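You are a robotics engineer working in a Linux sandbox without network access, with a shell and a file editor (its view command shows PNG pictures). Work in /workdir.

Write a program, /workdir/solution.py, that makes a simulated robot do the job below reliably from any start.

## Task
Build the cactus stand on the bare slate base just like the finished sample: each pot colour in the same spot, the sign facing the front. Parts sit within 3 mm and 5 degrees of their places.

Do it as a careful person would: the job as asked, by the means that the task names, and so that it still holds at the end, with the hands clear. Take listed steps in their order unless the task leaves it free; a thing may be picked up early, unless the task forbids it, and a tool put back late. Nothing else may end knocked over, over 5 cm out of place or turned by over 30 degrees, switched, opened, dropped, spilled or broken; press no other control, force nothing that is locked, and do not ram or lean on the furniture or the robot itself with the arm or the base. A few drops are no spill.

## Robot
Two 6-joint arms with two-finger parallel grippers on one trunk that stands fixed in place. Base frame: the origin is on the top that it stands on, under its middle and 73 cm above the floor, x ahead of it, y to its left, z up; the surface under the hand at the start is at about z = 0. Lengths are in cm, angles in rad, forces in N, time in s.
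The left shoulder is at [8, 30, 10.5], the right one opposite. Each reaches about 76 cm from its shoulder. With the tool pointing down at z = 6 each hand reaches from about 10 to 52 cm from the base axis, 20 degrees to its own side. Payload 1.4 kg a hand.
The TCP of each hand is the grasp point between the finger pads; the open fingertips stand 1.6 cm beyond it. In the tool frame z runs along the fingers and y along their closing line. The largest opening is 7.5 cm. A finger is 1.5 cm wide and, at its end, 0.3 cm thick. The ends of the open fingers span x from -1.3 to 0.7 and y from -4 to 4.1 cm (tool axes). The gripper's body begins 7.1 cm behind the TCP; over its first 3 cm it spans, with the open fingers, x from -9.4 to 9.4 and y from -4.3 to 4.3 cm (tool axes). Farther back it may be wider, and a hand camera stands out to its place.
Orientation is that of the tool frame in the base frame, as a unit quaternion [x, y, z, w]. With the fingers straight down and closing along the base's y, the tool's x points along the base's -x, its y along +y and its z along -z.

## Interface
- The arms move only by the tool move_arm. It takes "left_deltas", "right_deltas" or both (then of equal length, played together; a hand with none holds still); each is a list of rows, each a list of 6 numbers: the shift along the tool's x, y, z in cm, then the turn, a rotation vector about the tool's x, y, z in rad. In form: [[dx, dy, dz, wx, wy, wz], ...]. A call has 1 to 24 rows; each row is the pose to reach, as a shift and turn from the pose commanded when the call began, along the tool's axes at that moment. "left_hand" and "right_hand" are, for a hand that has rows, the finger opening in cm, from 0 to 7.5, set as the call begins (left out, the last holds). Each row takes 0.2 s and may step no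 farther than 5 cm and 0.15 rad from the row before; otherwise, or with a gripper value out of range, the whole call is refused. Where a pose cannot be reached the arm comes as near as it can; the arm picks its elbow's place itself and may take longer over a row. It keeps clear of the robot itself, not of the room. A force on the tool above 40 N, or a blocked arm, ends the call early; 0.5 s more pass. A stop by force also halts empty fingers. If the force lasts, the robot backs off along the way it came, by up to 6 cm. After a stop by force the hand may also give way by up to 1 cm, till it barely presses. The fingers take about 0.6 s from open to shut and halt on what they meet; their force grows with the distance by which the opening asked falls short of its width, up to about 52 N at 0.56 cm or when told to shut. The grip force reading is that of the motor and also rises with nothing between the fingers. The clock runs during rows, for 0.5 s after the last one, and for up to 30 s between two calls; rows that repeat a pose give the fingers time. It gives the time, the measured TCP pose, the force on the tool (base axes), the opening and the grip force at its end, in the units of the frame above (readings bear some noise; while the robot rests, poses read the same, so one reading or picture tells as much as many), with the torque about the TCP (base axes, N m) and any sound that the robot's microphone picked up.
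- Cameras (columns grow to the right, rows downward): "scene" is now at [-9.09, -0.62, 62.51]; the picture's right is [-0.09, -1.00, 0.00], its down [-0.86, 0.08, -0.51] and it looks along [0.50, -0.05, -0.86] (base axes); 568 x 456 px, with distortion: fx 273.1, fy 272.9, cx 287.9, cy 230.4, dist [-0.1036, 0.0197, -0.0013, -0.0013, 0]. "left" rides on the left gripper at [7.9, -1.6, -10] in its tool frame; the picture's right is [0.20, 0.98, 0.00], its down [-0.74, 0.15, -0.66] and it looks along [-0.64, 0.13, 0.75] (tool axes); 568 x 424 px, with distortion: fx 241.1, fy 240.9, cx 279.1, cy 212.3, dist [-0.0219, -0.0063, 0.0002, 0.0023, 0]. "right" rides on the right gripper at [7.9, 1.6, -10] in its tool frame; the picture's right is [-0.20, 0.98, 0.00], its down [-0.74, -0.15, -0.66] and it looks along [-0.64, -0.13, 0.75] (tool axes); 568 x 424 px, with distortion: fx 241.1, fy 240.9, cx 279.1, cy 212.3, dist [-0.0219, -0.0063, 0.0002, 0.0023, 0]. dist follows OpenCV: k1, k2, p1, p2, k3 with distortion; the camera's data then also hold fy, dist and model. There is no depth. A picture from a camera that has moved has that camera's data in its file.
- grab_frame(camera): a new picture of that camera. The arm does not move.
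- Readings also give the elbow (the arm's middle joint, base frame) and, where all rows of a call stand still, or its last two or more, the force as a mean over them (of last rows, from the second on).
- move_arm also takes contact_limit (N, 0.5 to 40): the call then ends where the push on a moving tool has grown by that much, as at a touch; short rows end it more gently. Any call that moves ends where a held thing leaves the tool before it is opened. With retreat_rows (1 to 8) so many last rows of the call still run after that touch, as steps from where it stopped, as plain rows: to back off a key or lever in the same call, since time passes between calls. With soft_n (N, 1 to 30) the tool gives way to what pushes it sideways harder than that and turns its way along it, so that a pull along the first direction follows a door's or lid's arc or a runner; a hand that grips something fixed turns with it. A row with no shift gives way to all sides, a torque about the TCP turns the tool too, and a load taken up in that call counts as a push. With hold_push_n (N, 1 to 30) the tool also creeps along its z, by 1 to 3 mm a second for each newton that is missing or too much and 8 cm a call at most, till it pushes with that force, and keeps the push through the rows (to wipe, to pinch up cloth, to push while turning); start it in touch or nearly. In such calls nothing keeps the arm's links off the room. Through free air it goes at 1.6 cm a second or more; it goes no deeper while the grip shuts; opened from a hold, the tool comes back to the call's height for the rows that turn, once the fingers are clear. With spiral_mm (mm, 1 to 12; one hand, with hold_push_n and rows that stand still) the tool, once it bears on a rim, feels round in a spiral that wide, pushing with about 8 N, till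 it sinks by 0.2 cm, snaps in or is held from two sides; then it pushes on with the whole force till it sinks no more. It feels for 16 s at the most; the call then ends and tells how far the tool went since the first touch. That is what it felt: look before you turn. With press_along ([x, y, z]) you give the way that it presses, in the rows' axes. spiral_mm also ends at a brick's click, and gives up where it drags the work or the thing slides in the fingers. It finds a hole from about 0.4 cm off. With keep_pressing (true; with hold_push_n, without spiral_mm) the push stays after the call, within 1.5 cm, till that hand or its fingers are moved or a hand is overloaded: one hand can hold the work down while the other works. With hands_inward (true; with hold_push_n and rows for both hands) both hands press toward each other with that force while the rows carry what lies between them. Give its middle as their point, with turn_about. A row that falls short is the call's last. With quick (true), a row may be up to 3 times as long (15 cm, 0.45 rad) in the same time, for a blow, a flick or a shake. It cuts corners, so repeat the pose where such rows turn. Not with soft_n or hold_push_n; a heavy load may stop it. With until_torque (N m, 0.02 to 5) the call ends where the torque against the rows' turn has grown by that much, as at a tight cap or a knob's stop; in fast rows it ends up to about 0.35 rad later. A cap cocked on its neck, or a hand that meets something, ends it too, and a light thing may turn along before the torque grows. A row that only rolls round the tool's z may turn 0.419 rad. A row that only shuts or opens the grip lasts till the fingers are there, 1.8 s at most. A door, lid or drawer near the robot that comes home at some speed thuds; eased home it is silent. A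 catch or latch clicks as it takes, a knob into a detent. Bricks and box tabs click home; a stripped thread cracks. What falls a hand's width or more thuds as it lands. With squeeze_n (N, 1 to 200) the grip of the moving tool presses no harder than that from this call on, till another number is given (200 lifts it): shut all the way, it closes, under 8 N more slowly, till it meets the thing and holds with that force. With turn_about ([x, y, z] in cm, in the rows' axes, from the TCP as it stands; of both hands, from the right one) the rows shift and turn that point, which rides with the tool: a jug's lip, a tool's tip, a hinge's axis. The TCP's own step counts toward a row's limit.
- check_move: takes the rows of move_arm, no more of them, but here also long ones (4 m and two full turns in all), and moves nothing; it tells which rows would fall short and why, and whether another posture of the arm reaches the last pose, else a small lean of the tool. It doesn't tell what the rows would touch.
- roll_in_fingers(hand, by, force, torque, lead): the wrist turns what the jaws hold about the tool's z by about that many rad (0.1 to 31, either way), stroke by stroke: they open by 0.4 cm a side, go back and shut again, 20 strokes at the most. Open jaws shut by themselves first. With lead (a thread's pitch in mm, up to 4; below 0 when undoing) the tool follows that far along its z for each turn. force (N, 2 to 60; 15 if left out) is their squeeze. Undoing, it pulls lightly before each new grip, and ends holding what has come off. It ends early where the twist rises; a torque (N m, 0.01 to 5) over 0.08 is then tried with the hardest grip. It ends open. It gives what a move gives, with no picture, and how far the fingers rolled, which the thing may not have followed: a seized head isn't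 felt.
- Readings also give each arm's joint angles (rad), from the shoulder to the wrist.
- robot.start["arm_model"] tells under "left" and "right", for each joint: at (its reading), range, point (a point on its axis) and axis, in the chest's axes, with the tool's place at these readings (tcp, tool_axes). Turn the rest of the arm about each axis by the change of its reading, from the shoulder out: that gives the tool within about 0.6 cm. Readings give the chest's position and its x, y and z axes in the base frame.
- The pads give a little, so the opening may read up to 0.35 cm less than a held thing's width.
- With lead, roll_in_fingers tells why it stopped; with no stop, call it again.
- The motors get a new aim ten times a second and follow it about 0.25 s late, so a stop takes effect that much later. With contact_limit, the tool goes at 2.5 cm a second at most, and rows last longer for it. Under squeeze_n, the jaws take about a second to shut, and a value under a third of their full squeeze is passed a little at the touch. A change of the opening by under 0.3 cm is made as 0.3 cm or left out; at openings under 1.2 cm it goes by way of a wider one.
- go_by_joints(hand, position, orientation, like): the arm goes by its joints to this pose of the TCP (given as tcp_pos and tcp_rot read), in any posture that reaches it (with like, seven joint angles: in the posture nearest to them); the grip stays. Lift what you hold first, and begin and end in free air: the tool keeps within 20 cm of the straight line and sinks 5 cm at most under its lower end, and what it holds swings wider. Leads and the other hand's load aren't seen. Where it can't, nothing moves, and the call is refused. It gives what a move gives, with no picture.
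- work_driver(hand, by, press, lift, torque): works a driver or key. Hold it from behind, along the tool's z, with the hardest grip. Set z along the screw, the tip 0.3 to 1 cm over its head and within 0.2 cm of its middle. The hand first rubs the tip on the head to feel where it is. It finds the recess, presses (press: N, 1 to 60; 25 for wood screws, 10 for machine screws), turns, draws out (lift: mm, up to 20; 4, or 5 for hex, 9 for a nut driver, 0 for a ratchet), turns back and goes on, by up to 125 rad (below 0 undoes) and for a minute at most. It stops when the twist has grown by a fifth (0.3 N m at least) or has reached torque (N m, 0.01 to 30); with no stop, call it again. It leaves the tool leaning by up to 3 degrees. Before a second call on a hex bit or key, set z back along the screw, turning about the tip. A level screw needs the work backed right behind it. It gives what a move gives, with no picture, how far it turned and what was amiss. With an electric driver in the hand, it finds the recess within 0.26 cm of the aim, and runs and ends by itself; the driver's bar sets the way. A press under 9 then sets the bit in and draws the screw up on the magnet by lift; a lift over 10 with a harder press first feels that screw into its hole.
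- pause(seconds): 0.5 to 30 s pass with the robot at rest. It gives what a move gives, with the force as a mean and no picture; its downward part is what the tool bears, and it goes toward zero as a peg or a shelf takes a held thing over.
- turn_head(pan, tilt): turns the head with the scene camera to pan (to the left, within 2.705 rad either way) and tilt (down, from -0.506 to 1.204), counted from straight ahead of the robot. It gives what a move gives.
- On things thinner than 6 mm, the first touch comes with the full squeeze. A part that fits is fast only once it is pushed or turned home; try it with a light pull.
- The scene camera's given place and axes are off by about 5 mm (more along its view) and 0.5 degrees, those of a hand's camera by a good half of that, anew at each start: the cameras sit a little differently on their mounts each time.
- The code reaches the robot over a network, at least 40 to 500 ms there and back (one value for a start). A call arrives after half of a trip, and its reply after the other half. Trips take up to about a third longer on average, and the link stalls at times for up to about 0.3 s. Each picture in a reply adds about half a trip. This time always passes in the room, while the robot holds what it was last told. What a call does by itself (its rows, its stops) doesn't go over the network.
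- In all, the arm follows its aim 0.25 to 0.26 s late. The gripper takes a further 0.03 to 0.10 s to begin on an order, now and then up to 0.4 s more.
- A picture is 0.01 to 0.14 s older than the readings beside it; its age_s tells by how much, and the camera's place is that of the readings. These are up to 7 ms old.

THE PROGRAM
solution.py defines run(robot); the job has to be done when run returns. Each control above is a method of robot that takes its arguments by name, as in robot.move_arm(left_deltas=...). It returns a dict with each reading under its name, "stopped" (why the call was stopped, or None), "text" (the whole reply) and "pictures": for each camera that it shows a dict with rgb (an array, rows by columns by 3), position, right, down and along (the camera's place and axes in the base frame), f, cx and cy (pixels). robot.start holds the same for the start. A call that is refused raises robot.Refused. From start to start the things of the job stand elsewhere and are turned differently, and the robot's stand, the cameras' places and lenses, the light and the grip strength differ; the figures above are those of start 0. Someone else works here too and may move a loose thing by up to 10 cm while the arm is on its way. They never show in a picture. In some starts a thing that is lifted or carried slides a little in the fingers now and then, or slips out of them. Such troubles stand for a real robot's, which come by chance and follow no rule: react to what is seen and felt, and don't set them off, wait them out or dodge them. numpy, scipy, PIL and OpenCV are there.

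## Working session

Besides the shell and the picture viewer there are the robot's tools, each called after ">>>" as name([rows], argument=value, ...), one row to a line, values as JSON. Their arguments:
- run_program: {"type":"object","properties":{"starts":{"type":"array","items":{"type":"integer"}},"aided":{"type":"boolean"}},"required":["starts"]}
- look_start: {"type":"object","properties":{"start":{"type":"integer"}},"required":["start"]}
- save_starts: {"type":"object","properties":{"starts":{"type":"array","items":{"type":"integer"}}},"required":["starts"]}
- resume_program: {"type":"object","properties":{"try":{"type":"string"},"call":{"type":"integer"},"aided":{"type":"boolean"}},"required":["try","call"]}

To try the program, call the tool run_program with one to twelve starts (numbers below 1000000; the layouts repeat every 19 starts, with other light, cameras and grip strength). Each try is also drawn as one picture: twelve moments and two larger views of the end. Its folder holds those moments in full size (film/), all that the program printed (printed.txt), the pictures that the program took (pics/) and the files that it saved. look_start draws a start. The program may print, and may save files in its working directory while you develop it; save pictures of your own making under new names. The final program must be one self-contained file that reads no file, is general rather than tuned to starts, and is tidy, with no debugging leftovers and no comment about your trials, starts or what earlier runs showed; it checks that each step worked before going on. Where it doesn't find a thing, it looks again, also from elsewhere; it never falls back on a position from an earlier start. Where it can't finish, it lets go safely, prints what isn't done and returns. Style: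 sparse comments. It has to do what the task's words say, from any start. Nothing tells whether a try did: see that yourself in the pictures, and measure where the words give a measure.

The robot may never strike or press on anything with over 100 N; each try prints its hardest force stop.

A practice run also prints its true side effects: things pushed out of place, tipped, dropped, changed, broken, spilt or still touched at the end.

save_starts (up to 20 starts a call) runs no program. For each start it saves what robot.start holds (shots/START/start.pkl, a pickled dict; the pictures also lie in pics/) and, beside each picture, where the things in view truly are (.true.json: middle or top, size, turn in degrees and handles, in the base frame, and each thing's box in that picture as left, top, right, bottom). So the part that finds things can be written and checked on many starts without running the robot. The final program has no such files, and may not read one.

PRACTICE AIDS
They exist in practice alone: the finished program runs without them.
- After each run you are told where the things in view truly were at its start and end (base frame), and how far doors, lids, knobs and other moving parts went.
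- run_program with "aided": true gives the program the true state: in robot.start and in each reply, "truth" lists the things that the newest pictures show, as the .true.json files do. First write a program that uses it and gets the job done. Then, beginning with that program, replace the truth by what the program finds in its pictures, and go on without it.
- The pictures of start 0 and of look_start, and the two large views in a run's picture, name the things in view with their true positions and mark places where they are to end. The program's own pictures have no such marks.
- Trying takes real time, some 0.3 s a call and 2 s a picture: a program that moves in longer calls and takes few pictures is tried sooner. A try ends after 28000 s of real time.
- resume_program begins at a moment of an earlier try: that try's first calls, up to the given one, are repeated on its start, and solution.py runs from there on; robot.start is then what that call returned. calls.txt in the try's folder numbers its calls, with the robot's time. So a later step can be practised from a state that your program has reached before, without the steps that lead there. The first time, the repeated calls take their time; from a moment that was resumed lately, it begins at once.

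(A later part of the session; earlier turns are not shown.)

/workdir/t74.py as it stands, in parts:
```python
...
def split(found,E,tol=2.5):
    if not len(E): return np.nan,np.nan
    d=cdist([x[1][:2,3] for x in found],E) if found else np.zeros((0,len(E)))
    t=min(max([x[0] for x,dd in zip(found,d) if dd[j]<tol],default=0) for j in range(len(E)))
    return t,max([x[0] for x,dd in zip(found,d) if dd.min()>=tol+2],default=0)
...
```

```bash
cd /workdir/runs/052_start254; python - <<'E'
import cv2,glob,numpy as np,os
fs=sorted(glob.glob('pics/*.png'),key=lambda f:int(os.path.basename(f).split('_')[0]))
fs=[f for f in fs if int(os.path.basename(f).split('_')[0])>=934]
print([os.path.basename(f) for f in fs])
ims=[]
for f in fs[:25]:
    im=cv2.resize(cv2.imread(f),(380,284)); cv2.putText(im,os.path.basename(f),(4,18),0,0.6,(0,255,255),2); ims.append(im)
while len(ims)%5: ims.append(np.zeros_like(ims[0]))
cv2.imwrite('/tmp/m254.png',np.vstack([np.hstack(ims[i:i+5]) for i in range(0,len(ims),5)]))
E
cd /workdir; sed -n 1548,1680p solution.py; sed -n 1900,2186p solution.py
```

```text
['934_scene.png', '939_right.png', '944_right.png', '945_left.png', '948_right.png', '949_left.png', '951_right.png', '952_left.png', '954_right.png', '955_left.png', '963_right.png', '964_left.png', '973_right.png', '974_left.png', '984_right.png', '985_left.png', '999_right.png', '1000_left.png', '1012_scene.png', '1017_right.png', '1018_right.png', '1024_scene.png', '1029_right.png', '1030_right.png', '1036_scene.png', '1041_right.png', '1042_right.png', '1048_scene.png', '1053_right.png', '1054_right.png', '1060_scene.png', '1065_right.png', '1066_right.png', '1069_right.png']
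class Placing:
    def __init__(self, job, arm, place, turn):
        self.job, self.arm, self.place, self.turn = job, arm, place, turn
        self.kind = KINDS[arm.load.shape]
        self.helped, self.doubt, self.tried, self.ahead = False, 1.0, [], 0.0

    def seat(self, rise=0.0):
        return self.job.seat(self.place) @ flat_pose(0, 0, self.turn, rise) @ pose(self.ahead * EX)

    def goal(self, rise):
        """The tool's pose with the part so far above its seat."""
        return self.seat(rise) @ inv(self.arm.mount @ self.arm.load.T)

    def hover(self):
        """The tool's pose with the part above its seat and well before the next step."""
        return shifted(self.goal(0), self.job.base.T[:3, :3] @ self.kind.hover)

    def entry(self, rise=0.0):
        return self.seat(rise) @ pose(self.kind.entry)

    def error(self):
        """Where the part's leading end is, from its seat."""
        return gap(self.entry(), self.job.held(self.arm).T @ pose(self.kind.entry))

    def look(self, doubt=0.1):
        job, arm = self.job, self.arm
        view = arm.picture()
        if not job.watch_stand(arm, doubt, view) and not job.watch_stand(arm, 1.0, arm.picture()):
            raise Trouble("the stand isn't where it was")
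        if self.helped:
            self.doubt = 0.0 if job.watch_aside(arm, self.doubt, view) else 1.0

    def call_helper(self):
        """Has the other hand look on from the side, from another place each time."""
        job, arm = self.job, self.arm
        if arm.load.shape is not BOARD:
            part = job.held(arm, 1)
            shift = (self.goal(POCKET + 0.1) - arm.tool)[:3, 3] * (part.shape is POT)
            part.T = shifted(part.T, shift)
            self.helped |= job.turn_to(job.other(arm), [part, job.base], (19, 24, 30, 36), self.tried, shift=shift)
            self.doubt = 0.0 if self.helped and job.watch_aside(arm, 1.0, arm.picture()) else 1.0

    def above(self, rim, rise):
        """The pose from which the shoulder alone brings the part down onto a rim."""
        q = self.arm.solve(self.goal(rim), self.arm.q)[0]
        q[1] += rise / self.arm.levers(self.entry(rim)[:3, 3])[1]
        return self.arm.tool_at(q)

    def check_room(self):
        """A part that has shifted in the fingers may need the hand where there is no room for it."""
        arm = self.arm
        q, off = arm.solve(self.goal(0), arm.q)
        if off > 0.25 or distance(arm_points(arm, q, arm.width, None), self.job.obstacles()) < -0.15:
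            raise Trouble(f"the {arm.load.name} has shifted in the fingers")

    def align(self, rim):
        arm, tolerance = self.arm, np.array(self.kind.put)
        self.check_room()
        arm.glide(self.above(rim, 0.35), 0.7)
        for _ in range(3):
            self.look()
            self.check_room()
            if self.error()[2] > rim + 1.1:
                arm.glide(shifted(arm.tool, 0.6 * EZ), 0.4)
                arm.glide(self.hover(), 0.7)
                return False
            if arm.settle(self.above(rim, 0.25), self.entry(rim), 1.3 * tolerance, 0) < 1:
                return True
            left = arm.settle(self.above(rim, 0.25), self.entry(rim), tolerance)
        return left < 4

    def tap(self, rim):
        """Lets the part down onto a rim, ever more firmly; true if it goes past."""
        arm, point = self.arm, self.entry(rim)[:3, 3]
        q, pot = arm.motor.copy(), self.kind.shape is POT
        q[1] -= (self.error()[2] - rim + 0.15 * pot) / arm.levers(point)[1]
        for forces in [f for f in ((0, 1.5), (3, 4), (5.5, 7)) if f[1] <= self.kind.firm]:
            arm.send([q + arm.bearing(point, force) for force in forces])
            if self.error()[2] < rim - 0.22 - (0.02 if pot else 0.025 * forces[1]):
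                return True
        return False

    def press(self):
        """Pushes the part home; true if it is seen to sit there."""
        arm, kind, point = self.arm, self.kind, self.entry()[:3, 3]
        for force, slack in ((0.45 * kind.firm, 0.2), (kind.firm, min(0.4, 0.45 * kind.rims[-1]))):
            path = arm.line(self.goal(0), pace=0.3)
            if path is None:
                return False
            arm.send([q + arm.bearing(point, f) for q, f in zip(path, np.linspace(1, force, len(path)))])
            self.look()
            e = self.error()
            if e[2] + np.abs(e[3:5]) @ kind.reach < slack:
                return True
        return False

    def rise_to(self, height):
        if self.error()[2] < height - 0.25:
            self.arm.glide(shifted(self.arm.tool, (height - self.error()[2]) * EZ), 0.4)

    def insert(self):
        rims = self.kind.rims
        for attempt, ahead in enumerate(GROPE):
            self.rise_to(rims[0] + 0.35)
            self.ahead = ahead * (self.kind.shape is POT)
            if attempt % 4 == 0:
                self.call_helper()
            aligned = self.align(rims[0])
            past = aligned and self.tap(rims[0])
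            if past and len(rims) > 1:
                rims = rims[1:]
            elif past and self.press():
                return
            else:
                rims = [rim for rim in self.kind.rims if self.error()[2] > rim - 0.45] or self.kind.rims[-1:]
        raise Trouble(f"the {self.arm.load.name} doesn't go in")

    def run(self):
        job, arm = self.job, self.arm
        job.attempt = (arm, self.goal(0))
        job.travel(arm, arm.solve(self.hover())[0])
        self.look(1.0)
        try:
            self.insert()
        except Trouble:
            self.rise_to(self.kind.lift)
            raise
        job.let_go(arm, self.seat() @ pose(-self.ahead * EX), self.place)
        job.confirm([self.place], arm)


# ---------------------------------------------------------------- taking and placing

        arm.glide(shifted(arm.tool, kind.lift * EZ), 0.5)
        self.watch_load(arm, arm.picture())

    def watch_load(self, arm, view):
        """Finds the part in the fingers, as far as the hand's own camera can tell."""
        load, kind = arm.load, KINDS[arm.load.shape]
        if not kind.fills(arm.width):
            raise Trouble(f"the {load.name} has slipped out")
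        before = inv(arm.mount) @ kind.pinched(arm.mount @ load.T)
        others, best = [arm.fingers()] + list(self.things.values()), (0.4, before)
        for loose, tries, bar in ((0.1, 0, 0),) if kind.edge_on else ((1, 0, 0), (5, 5, 0.12)):
            if best[0] < 0.72:
                load.T = before.copy()
                info = kind.held(load, loose, 0.02 if load.shape is POT else 0.12 * loose)
                score = search(view, [load], others, info, False, 0.72, tries, 40)
                best = max(best, (score - bar, load.T), key=lambda b: b[0])
        load.T = best[1]

    def frame_parts(self):
        return [self.base] + [b for b in self.built.values() if b.shape is not POT]

    def find_stand(self, view, hiders, doubt):
        """Moves the view to where it must be to show the stand so."""
        told, parts = view.T.copy(), self.frame_parts()
        others = hiders + [b for b in self.things.values() if b not in parts]
        info = spread(0.12 + 0.4 * doubt, 0.3 + 0.7 * doubt)
        score = search(view, parts, others, info, True, 0.75, 5, 32 if doubt > 0.5 else 14)
        if score > 0.55:
            for b in parts[1:]:
                b.info = spread(0.02, [0.6 if b.shape is PANEL else 0.1, 0.1, 0.15]) if b.shape is not BOARD else \
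                    spread([0.03, 0.05, 0.02], 0.2)
            fit(view, parts, others, info, (4, 3, 2), told)
            for b in parts:
                b.info = None
        return score > 0.55

    def watch_stand(self, arm, doubt, view):
        """Finds the stand, and the part in the hand, in one picture."""
        if arm.load:
            self.watch_load(arm, view)
        told = arm.tool @ arm.mount
        view.T = told.copy()
        found = self.find_stand(view, [arm.fingers()] + [arm.load] * bool(arm.load), doubt)
        if found:
            shift = told @ inv(view.T)
            for b in [self.base, *self.built.values()]:
                b.T = shift @ b.T
        view.T = told
        return found

    def held(self, arm, doubt=0.0):
        """The part in the hand as a thing in the room; doubt is 1 until it has been seen from the side."""
        load, kind = arm.load, KINDS[arm.load.shape]
        info = kind.held(load, 1 + 0.7 * doubt, 0.15 + 0.45 * doubt) if kind.edge_on else \
            kind.held(load, 0.4, 0.12 + 0.25 * doubt)
        return Body(load.shape, arm.tool @ arm.mount @ load.T, info, name=load.name)

    def agreement(self, arm, own, T):
        """How well the hand's own picture bears out a pose of its load."""
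        load = Body(arm.load.shape, T, rides=True)
        load.info, others = KINDS[load.shape].held(load, 0.1, 0.02), [arm.fingers()] + list(self.things.values())
        fit(own, [load], others, None, (3, 2))
        return match(own, [load], others)

    def watch_aside(self, arm, doubt, own):
        """The other hand's camera tells how far the part is from this hand's camera."""
        helper, part = self.other(arm), self.held(arm, doubt)
        view, hiders = helper.picture(), [helper.fingers(), arm.as_body()]
        if not self.find_stand(view, hiders + [part], 1.0):
            return False
        before, info, others = part.T, part.info, hiders + list(self.things.values())
        to_camera, edge_on, sign = inv(arm.tool @ arm.mount), KINDS[part.shape].edge_on, part.shape is SIGN
        part.covered = 5.3 * sign
        starts, found = [(0, 0)] * edge_on + [(0, 8 if doubt else 3)], []
        for along, tries in starts + [(y, 3) for y in (1.3, -1.3, 2.6, -2.6) if doubt and sign]:
            part.T = before @ pose(along * EY)
            score = search(view, [part], others, info, False, 0.85 - 0.1 * sign, tries) + 0.05 * sign
            backing = self.agreement(arm, own, to_camera @ part.T) if edge_on else 0
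            found.append((score + 0.6 * backing - 0.03 * abs(along), score, part.T))
        _, score, part.T = max(found, key=lambda f: f[0])
        if score < 0.55 or part.shape is POT and (part.edges["P"][:, 2] < POT_BAND - 0.1).sum() < 15:
            return False
        arm.load.T = to_camera @ part.T
        return True

    def lower(self, arm, T):
        """Sets the part in the hand down at a pose on the table, or back into its slot."""
        def goal(rise):
            return shifted(T @ inv(arm.mount @ arm.load.T), rise * EZ)

        kind = KINDS[arm.load.shape]
        self.travel(arm, arm.solve(goal(kind.lift + 1))[0], 1.0)
        self.watch_load(arm, arm.picture())
        if arm.line(goal(0)) is None:
            arm.load.T = arm.taken[1]
        rise, tolerance = (kind.lift, kind.put) if kind.edge_on else (0.35, (0.4, 0.4, 0.2, 1.5, 1.5, 5))
        arm.glide(goal(rise + 0.15), 0.6)
        arm.settle(goal(rise), T, tolerance, 3)
        arm.send([q + arm.bearing(T[:3, 3], 1.5) for q in arm.line(goal(0), pace=0.2) or [arm.q]])
        self.let_go(arm, T)

    def let_go(self, arm, T, place=None):
        part = self.things[arm.load.name] = Body(arm.load.shape, T, name=arm.load.name)
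        part.tint = arm.load.tint
        if place:
            self.built[place] = part
        arm.send([arm.motor - 0.7 * (part.shape is POT) * arm.bearing(T[:3, 3], 0)])
        arm.grip(KINDS[part.shape].width + 1.2)
        arm.load = None
        arm.glide(backed(arm.tool, 1.0), 0.5)
        self.travel(arm, self.stand_off(arm, arm.tool, 3.0, arm.width), 0.3)

    def put_back(self, arm):
        origin, within = arm.taken
        if KINDS[arm.load.shape].edge_on:
            arm.load.T = within
        self.lower(arm, origin)

    def relay(self, part, place):
        """Moves a part to a spot from which it can be brought to its place; false if that is no help."""
        spots = [flat_pose(x, y, yaw) for x in np.arange(18, 40, 3.0) for y in np.arange(-36, 18, 3.0)
                 for yaw in ((0,) if part.shape is POT else (0, 0.7, -0.7))]
        spots = [T for T in spots if self.workplace.find_simplex(apply(T, part.shape.corners)[:, :2]).min() >= 0 and
                 self.free(part, T, 2.5)]
        spots.sort(key=lambda T: apart(T, part.T) + apart(T, self.base.T) - T[0, 3])
        spots = (T for T in spots[:40:2] if self.plan(part, T, self.seat(place), 3))
        direct = self.plan(part, part.T, self.seat(place), 7)
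        limit = direct.cost - 1 if direct else np.inf
        plans = [(self.plan(part, part.T, T, limit), T) for T in itertools.islice(spots, 3)]
        plans = sorted((p for p in plans if p[0]), key=lambda p: p[0].cost)
        if not plans:
            return False
        plan, T = plans[0]
        self.take(part, plan)
        self.lower(plan.arm, T @ flat_pose(0, 0, plan.turn))
        return True

    def candidates(self, place):
        """The parts that would do for a place, in the order to try them."""
        def effort(board):
            plan = self.plan(board, board.T, self.seat(("board", 2)))
            return plan.cost if plan else 99

        if place[0] == "pot":
            return [self.pot_for(place)]
        if place[0] == "board":
            self.find("boards")
            boards = self.loose(BOARD)
            return sorted(boards, key=effort, reverse=True) if len(boards) > 1 else boards
        return sorted(self.loose(PANEL if place[0] == "panel" else SIGN), key=lambda b: -b.T[1, 3])

    def fetch(self, place):
        """Takes a part for the place; gives the arm, and the turn that the part is to have there."""
        limit = {"pot": 4.5, "board": 7}.get(place[0], np.inf)
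        for attempt in range(7):
            parts = self.candidates(place)
            if not parts:
                raise Trouble(f"no {place[0]} can be found")
            try:
                if KINDS[parts[0].shape].edge_on and not parts[0].studied:
                    self.study(parts[0])
                for part in parts:
                    plan = self.plan(part, part.T, self.seat(place), limit)
                    if plan:
                        self.take(part, plan)
                        return plan.arm, plan.turn
                if limit == np.inf or attempt < 2 - parts[0].studied:
                    self.study(parts[0])
                elif not self.relay(parts[0], place):
                    limit = np.inf
            except Blocked:
                if any(arm.load for arm in self.arms):
                    raise
                self.failed.append(self.attempt)
        raise Trouble(f"no way to bring a {place[0]}")

    def seen_seated(self, arm, places, doubted):
        """Those of the places whose parts this hand's camera shows sitting in them."""
        view, good = arm.picture(), []
        for place in places if self.watch_stand(arm, 0.6, view) else ():
            part = self.built[place]
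            if part.shape in (POT, SIGN):
                part.T = self.seat(place)
            seen = Body(part.shape, part.T.copy(), name=part.name)
            others = [arm.fingers()] + [b for b in self.things.values() if b is not part]
            turns = {POT: (2, 2, 0.01), SIGN: (2, 0.2, 1)}.get(part.shape, (2, 2, 1))
            score = search(view, [seen], others, spread(0.15, turns), False, 0.75, 2, 14)
            off = gap(part.T, seen.T)
            if score > (0.67 if doubted and part.shape is POT else 0.55) and \
                    np.linalg.norm(off[:3] / [0.55, 0.55, 0.32]) < 1 and np.linalg.norm(off[3:]) < 4 * DEG:
                good.append(place)
        return good

    def confirm(self, places, arm=None):
        """Looks, from several sides if need be, whether parts sit in their places; any that doesn't is loose again."""
        tried = []
        for looks in range(4):
            arm = arm or self.look_over([self.built[place] for place in places], (20, 25, 30), tried)
            if not arm:
                break
            good = self.seen_seated(arm, places, looks > 0)
            places, arm = [place for place in places if place not in good], None
            if not places:
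                return
        names = [self.built.pop(place).name for place in places]
        raise Trouble(f"not seen in its place: {', '.join(names)}")

    def recover(self):
        """Frees the hands after a step that failed, and looks over the table again."""
        for arm in self.arms:
            load = arm.load
            if load and not KINDS[load.shape].fills(arm.width):
                arm.load = None
                if KINDS[load.shape].edge_on:
                    self.things[load.name] = Body(load.shape, arm.taken[0], name=load.name)
            elif load and not KINDS[load.shape].edge_on:
                self.put_back(arm)
        self.survey("base")

    def fill(self, place):
        for attempt in range(8):
            try:
                if attempt:
                    self.recover()
                if place in self.built:
                    return self.confirm([place])
                arm, turn = next(((arm, 0) for arm in self.arms if arm.load), None) or self.fetch(place)
                return Placing(self, arm, place, turn).run()
            except (Trouble, self.robot.Refused) as trouble:
                print(f"{describe(place)}: {trouble}")
                self.failed += [self.attempt] * bool(self.attempt)
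                self.attempt = None
        raise Trouble(f"the {describe(place)} couldn't be put in its place")

    def calibrate_arms(self):
        for arm in self.arms:
            self.find("base")
            if arm not in self.calibrated:
                if not (self.calibrate(arm) and self.base_stayed()):
                    del self.things["base"]
                    raise Trouble(f"the {arm.name} hand's camera doesn't find the base where it was")
                self.calibrated.append(arm)

    def prepare(self):
        for step in (self.clear_view, lambda: self.find("base", "rack", "sample"), self.calibrate_arms,
                     lambda: self.find("holder"), self.read_sample, self.inspect_pots,
                     self.study_panels, lambda: self.study(self.things["sign"], self.things["holder"])):
            for left in (3, 2, 1, 0):
                try:
                    step()
                    break
                except (Trouble, self.robot.Refused) as trouble:
                    if not left:
                        raise
                    print(f"Trying again: {trouble}")
        corners = np.vstack([apply(b.T, b.shape.corners)[:, :2] for b in self.things.values()])
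        self.workplace = Delaunay(corners)

    def build(self):
        for _ in range(3):
            for place in PLACES:
                if place not in self.built:
                    self.fill(place)
            try:
                return self.confirm(POT_PLACES + [("sign",)])
            except Trouble as trouble:
                print(trouble)

    def finish(self):
        """Puts back what is still held, parks the arms and tells what isn't done."""
        for arm in sorted(self.arms, key=lambda arm: not arm.load) * 3:
            with contextlib.suppress(Trouble, self.robot.Refused):
                if arm.load and KINDS[arm.load.shape].fills(arm.width):
                    self.put_back(arm)
                self.park(arm)
        missing = [describe(place) for place in PLACES if place not in self.built]
        print(f"Not done: {', '.join(missing)}." if missing else "The stand is built.")


def run(robot):
    job = Job(robot)
    try:
        job.prepare()
        job.build()
    except (Trouble, robot.Refused, np.linalg.LinAlgError) as trouble:
        print(f"Giving up: {trouble}")
    job.finish()
```

View /tmp/m254.png

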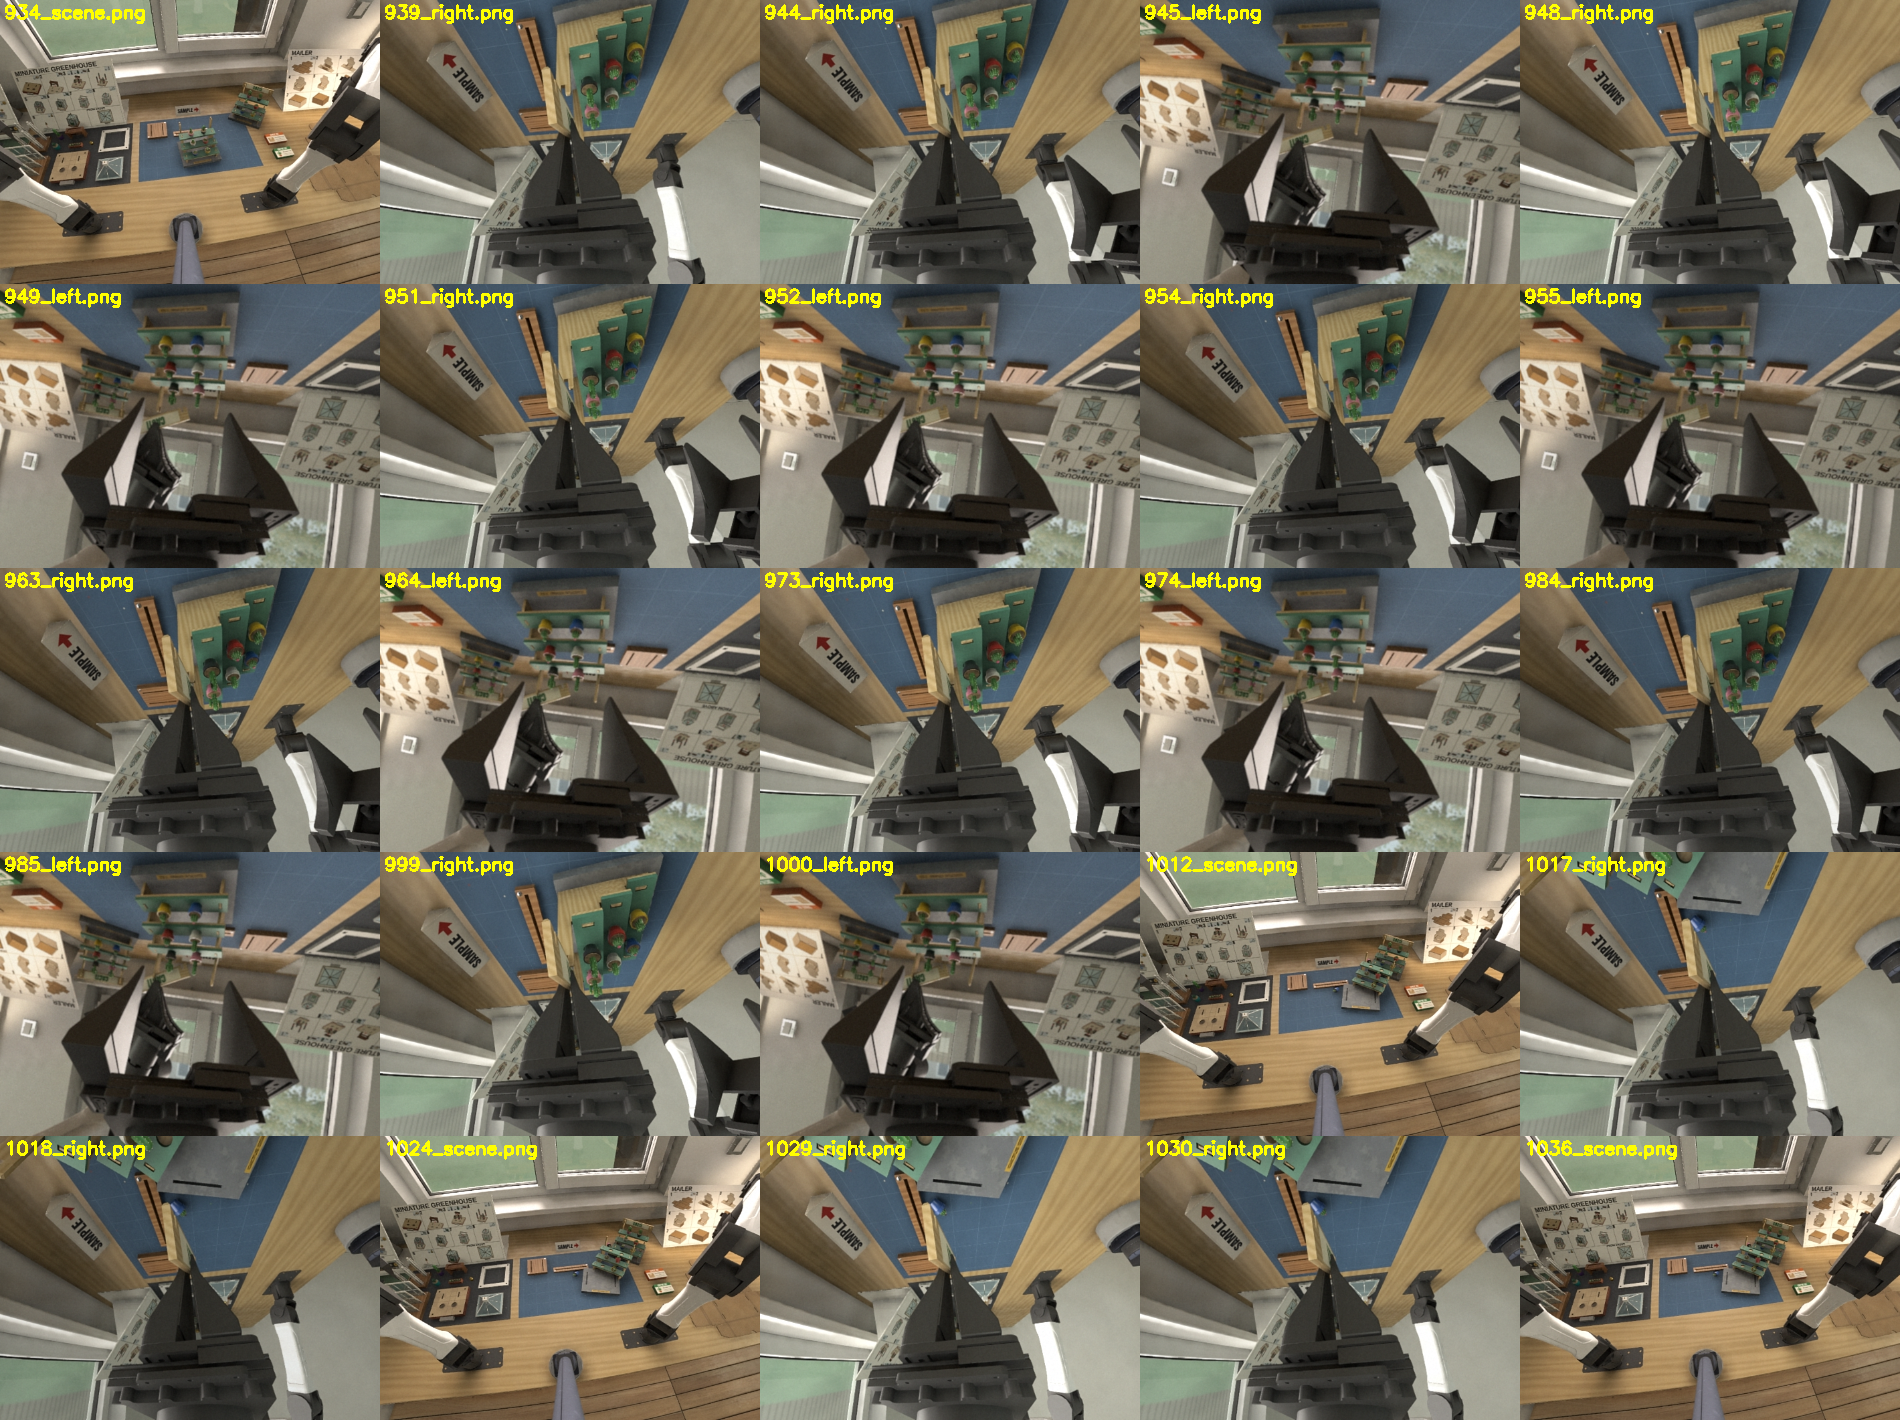

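```bash
cd /workdir/runs/052_start254; python - <<'E'
import cv2,glob,numpy as np,os
names=['843_left','853_left','866_left','870_left','875_left','883_left','918_left','922_left','945_left','964_left','985_left','1000_left']
ims=[]
for n in names:
    im=cv2.imread(f'pics/{n}.png')[60:290,150:400]
    im=cv2.resize(im,(475,437),interpolation=cv2.INTER_CUBIC); im=np.clip(255*(im/255.)**0.7,0,255).astype(np.uint8)
    cv2.putText(im,n,(4,18),0,0.6,(0,255,255),2); ims.append(im)
cv2.imwrite('/tmp/z254.png',np.vstack([np.hstack(ims[i:i+4]) for i in range(0,12,4)]))
E
cd ..; stat -c '%y %n' 051_*/printed.txt 052_*/printed.txt 052_*/solution.py 050_*/printed.txt 046_*/printed.txt 045_*/printed.txt| cut -c12-19,36-; cd ..; grep -n "def travel" -A62 solution.py; grep -n "def park" -A9 solution.py; grep -n "^KINDS" -A18 solution.py
```

```text
06:20:43 051_start248/printed.txt
06:21:56 051_start249/printed.txt
06:18:36 051_start250/printed.txt
06:18:45 051_start251/printed.txt
06:21:08 051_start252/printed.txt
06:21:04 051_start253/printed.txt
06:19:53 051_start265/printed.txt
06:19:05 051_start275/printed.txt
07:19:32 052_start254/printed.txt
07:04:22 052_start255/printed.txt
07:01:55 052_start257/printed.txt
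07:07:29 052_start258/printed.txt
07:00:51 052_start259/printed.txt
06:59:49 052_start260/printed.txt
07:10:23 052_start261/printed.txt
07:02:42 052_start262/printed.txt
07:02:26 052_start263/printed.txt
07:07:16 052_start264/printed.txt
07:01:54 052_start266/printed.txt
07:04:03 052_start267/printed.txt
06:29:47 052_start254/solution.py
06:30:40 052_start255/solution.py
06:30:46 052_start257/solution.py
06:30:17 052_start258/solution.py
06:29:47 052_start259/solution.py
06:30:13 052_start260/solution.py
06:30:43 052_start261/solution.py
06:30:14 052_start262/solution.py
06:30:14 052_start263/solution.py
06:30:40 052_start264/solution.py
06:29:44 052_start266/solution.py
06:29:47 052_start267/solution.py
05:53:24 050_start256/printed.txt
04:50:05 046_start229/printed.txt
04:54:59 046_start230/printed.txt
04:55:41 046_start231/printed.txt
04:50:53 046_start232/printed.txt
04:54:14 046_start233/printed.txt
04:56:06 046_start234/printed.txt
04:53:20 046_start235/printed.txt
04:55:08 046_start236/printed.txt
04:52:54 046_start237/printed.txt
04:49:38 046_start238/printed.txt
04:59:04 046_start239/printed.txt
04:54:50 046_start240/printed.txt
03:50:26 045_start216/printed.txt
03:51:43 045_start218/printed.txt
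03:44:17 045_start219/printed.txt
03:55:50 045_start220/printed.txt
03:48:35 045_start221/printed.txt
03:56:46 045_start222/printed.txt
03:52:45 045_start223/printed.txt
03:55:43 045_start224/printed.txt
03:49:33 045_start225/printed.txt
04:00:28 045_start226/printed.txt
03:53:31 045_start227/printed.txt
03:48:17 045_start228/printed.txt
1228:    def travel(self, arm, goal, margin=1.5, opening=None, alone=True):
1229-        """Goes to joint angles around everything known; if alone, the other arm is parked first."""
1230-        if alone:
1231-            self.park(self.other(arm))
1232-        load = arm.load and (arm.load.shape, arm.mount @ arm.load.T)
1233-        bodies = self.obstacles() + [self.other(arm).as_body()]
1234-        corners = route(arm, arm.q, goal, bodies, max(arm.width, opening or 0), load, margin)
1235-        if corners is None:
1236-            raise Blocked(f"no free way for the {arm.name} hand")
1237-        arm.follow(resample(arm, corners, *((2.5, 0.09) if load else (3.5, 0.11))), opening, rest=3)
1238-
1239-    def vantages(self, arm, subjects, spans, leans, shift):
1240-        """Joint angles at which the camera will see the subjects once the other hand has shifted, the best first."""
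1241-        partner = self.other(arm).as_body()
1242-        sunk, later = (Body(partner.shape, shifted(partner.T, way)) for way in (-2.5 * EZ, shift))
1243-        fingers = Body(gripper_shape(arm.side, 7.5), inv(arm.mount), rides=True)
1244-        scene = list(dict.fromkeys([fingers, later, *subjects, *self.things.values()]))
1245-        centre = np.mean([apply(b.T, b.shape.centre) for b in subjects], 0)
1246-        away, view, found = centre - arm.points[0], copy.copy(arm.lens), []
1247-        for turn, lean, span in itertools.product(range(-120, 121, 20), leans, spans):
1248-            axes = tool_axes(np.arctan2(away[1], away[0]) + turn * DEG, lean * DEG)
1249-            q, off = arm.solve(looking_at(arm, centre, axes, span, 16 * DEG), margin=0.08)
1250-            if off > 3 or clearance(arm, q, self.obstacles(), 7.5, floor=3) < 2.5 or \
1251-                    distance(arm_points(arm, q, 7.5, None), [partner, sunk, later]) < 3.5:
1252-                continue
1253-            view.T, cost = arm.tool_at(q) @ arm.mount, 0.002 * np.abs(q - arm.q).max()
1254-            for b in subjects:
1255-                e = outline(view, b, scene, 0.5)
1256-                J, weight = edge_slopes(view, b, e)[0], np.minimum(e["size"] / 3, 1.5) / (1 + 4 * (e["kind"] == CREASE))
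1257-                known = spread(1, 10) if b.info is None else b.info
1258-                left = np.diag(np.linalg.inv(J.T @ (J * weight[:, None]) + known))
1259-                cost += np.sqrt(left[:3].sum() + 16 * left[3:].sum() * (b.shape is not POT))
1260-                if b.info is not None:
1261-                    cost += 0.15 * (1 - len(J) / max(len(outline(view, b, [b])["P"]), 1))
1262-            found.append((cost, q))
1263-        return [q for _, q in sorted(found, key=lambda f: f[0])]
1264-
1265-    def turn_to(self, arm, subjects, spans, tried, leans=(15, 30, 45), shift=(0, 0, 0)):
1266-        """Takes the camera to a view of the subjects that isn't among those tried; false if there is none."""
1267-        fresh = (q for q in self.vantages(arm, subjects, spans, leans, shift)
1268-                 if all(a is not arm or np.abs(q - old).max() > 0.25 for a, old in tried))
1269-        for q in itertools.islice(fresh, 4):
1270-            tried.append((arm, q))
1271-            with contextlib.suppress(Blocked):
1272-                self.travel(arm, q, 2.5, 7.5, alone=False)
1273-                return True
1274-        return False
1275-
1276-    def look_over(self, subjects, spans, tried, leans=(15, 30, 45)):
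1277-        """Parks one arm and turns the other, the nearer if it can, to the subjects; gives that arm."""
1278-        for arm in sorted(self.calibrated, key=lambda arm: np.linalg.norm(subjects[0].T[:3, 3] - arm.points[0])):
1279-            self.park(self.other(arm))
1280-            if self.turn_to(arm, subjects, spans, tried, leans):
1281-                return arm
1282-        return None
1283-
1284-    def park(self, arm):
1285-        if np.abs(arm.q - REST).max() > 0.2:
1286-            self.travel(arm, REST, 2.0, alone=False)
1287-
1288-    def clear_view(self):
1289-        for arm in self.arms:
1290-            back = arm.solve(pose(arm.points[0] * [1, 1, 0] + [22, 0, 15], tool_axes(0, 5 * DEG)), arm.q)[0]
1284:    def park(self, arm):
1285-        if np.abs(arm.q - REST).max() > 0.2:
1286-            self.travel(arm, REST, 2.0, alone=False)
1287-
1288-    def clear_view(self):
1289-        for arm in self.arms:
1290-            back = arm.solve(pose(arm.points[0] * [1, 1, 0] + [22, 0, 15], tool_axes(0, 5 * DEG)), arm.q)[0]
1291-            arm.follow(resample(arm, [arm.q, back, REST], 3.5, 0.11))
1292-
1293-    def calibrate(self, arm):
1731:KINDS = {
1732-    PANEL: Kind(PANEL, 1, 0.4, 2.4, (0.6, 0, 3.4), (20, 27, 13, 34, 41), [TONGUE], (0, 0, -TONGUE), (0, 3),
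1733-                (0.25, 0.1, 0.25, 1.2, 1.5, 1.2), (0.045, 0.04, 0.15, 1.2, 0.7, 0.4), 200),
1734-    BOARD: Kind(BOARD, 0, 3.0, 4.6, (0, 0, 0.14), (14, 20, 7, 26, 0, 33, -8, 40, 47), [TAB], (0, 0, 0), (5, 0),
1735-                (0.2, 0.3, 0.06, 1.5, 1.0, 2.0), (0.05, 0.04, 0.15, 0.7, 1.2, 0.35), 200),
1736-    SIGN: Kind(SIGN, 0, 0.4, 2.0, (0, 0, 1.1), (20, 26, 14, 32, 38, 46), [FORK + NOTCH, FORK], (0, 0, 0), (5, 0),
1737-               (0.1, 0.25, 0.15, 1.2, 1.2, 1.2), (0.05, 0.04, 0.15, 0.7, 1.2, 0.35), 200),
1738-    POT: Kind(POT, 1, 2.0, 3.8, (0, 0, 1.2), (24, 19, 29, 14, 35, 8, 42, 0, 47, -8, -16, -27), [POCKET], (0, 0, 0),
1739-              (0, 0), (0.1, 0.12, 0.12, 1.5, 1.5, 6), (0.06, 0.06, 0.12, 1.5, 1.5, 6), 38),
1740-}
1741-
1742-
1743-Plan = collections.namedtuple("Plan", "cost arm grasp opening start turn skew")
1744-
1745-
1746-def backed(T, span, back=1.0):
1747-    """The tool's pose drawn up and back by span."""
1748-    return shifted(T, span * unit(EZ - back * (T[:3, 2] - T[2, 2] * EZ) / (1 - T[2, 2])))
1749-
```

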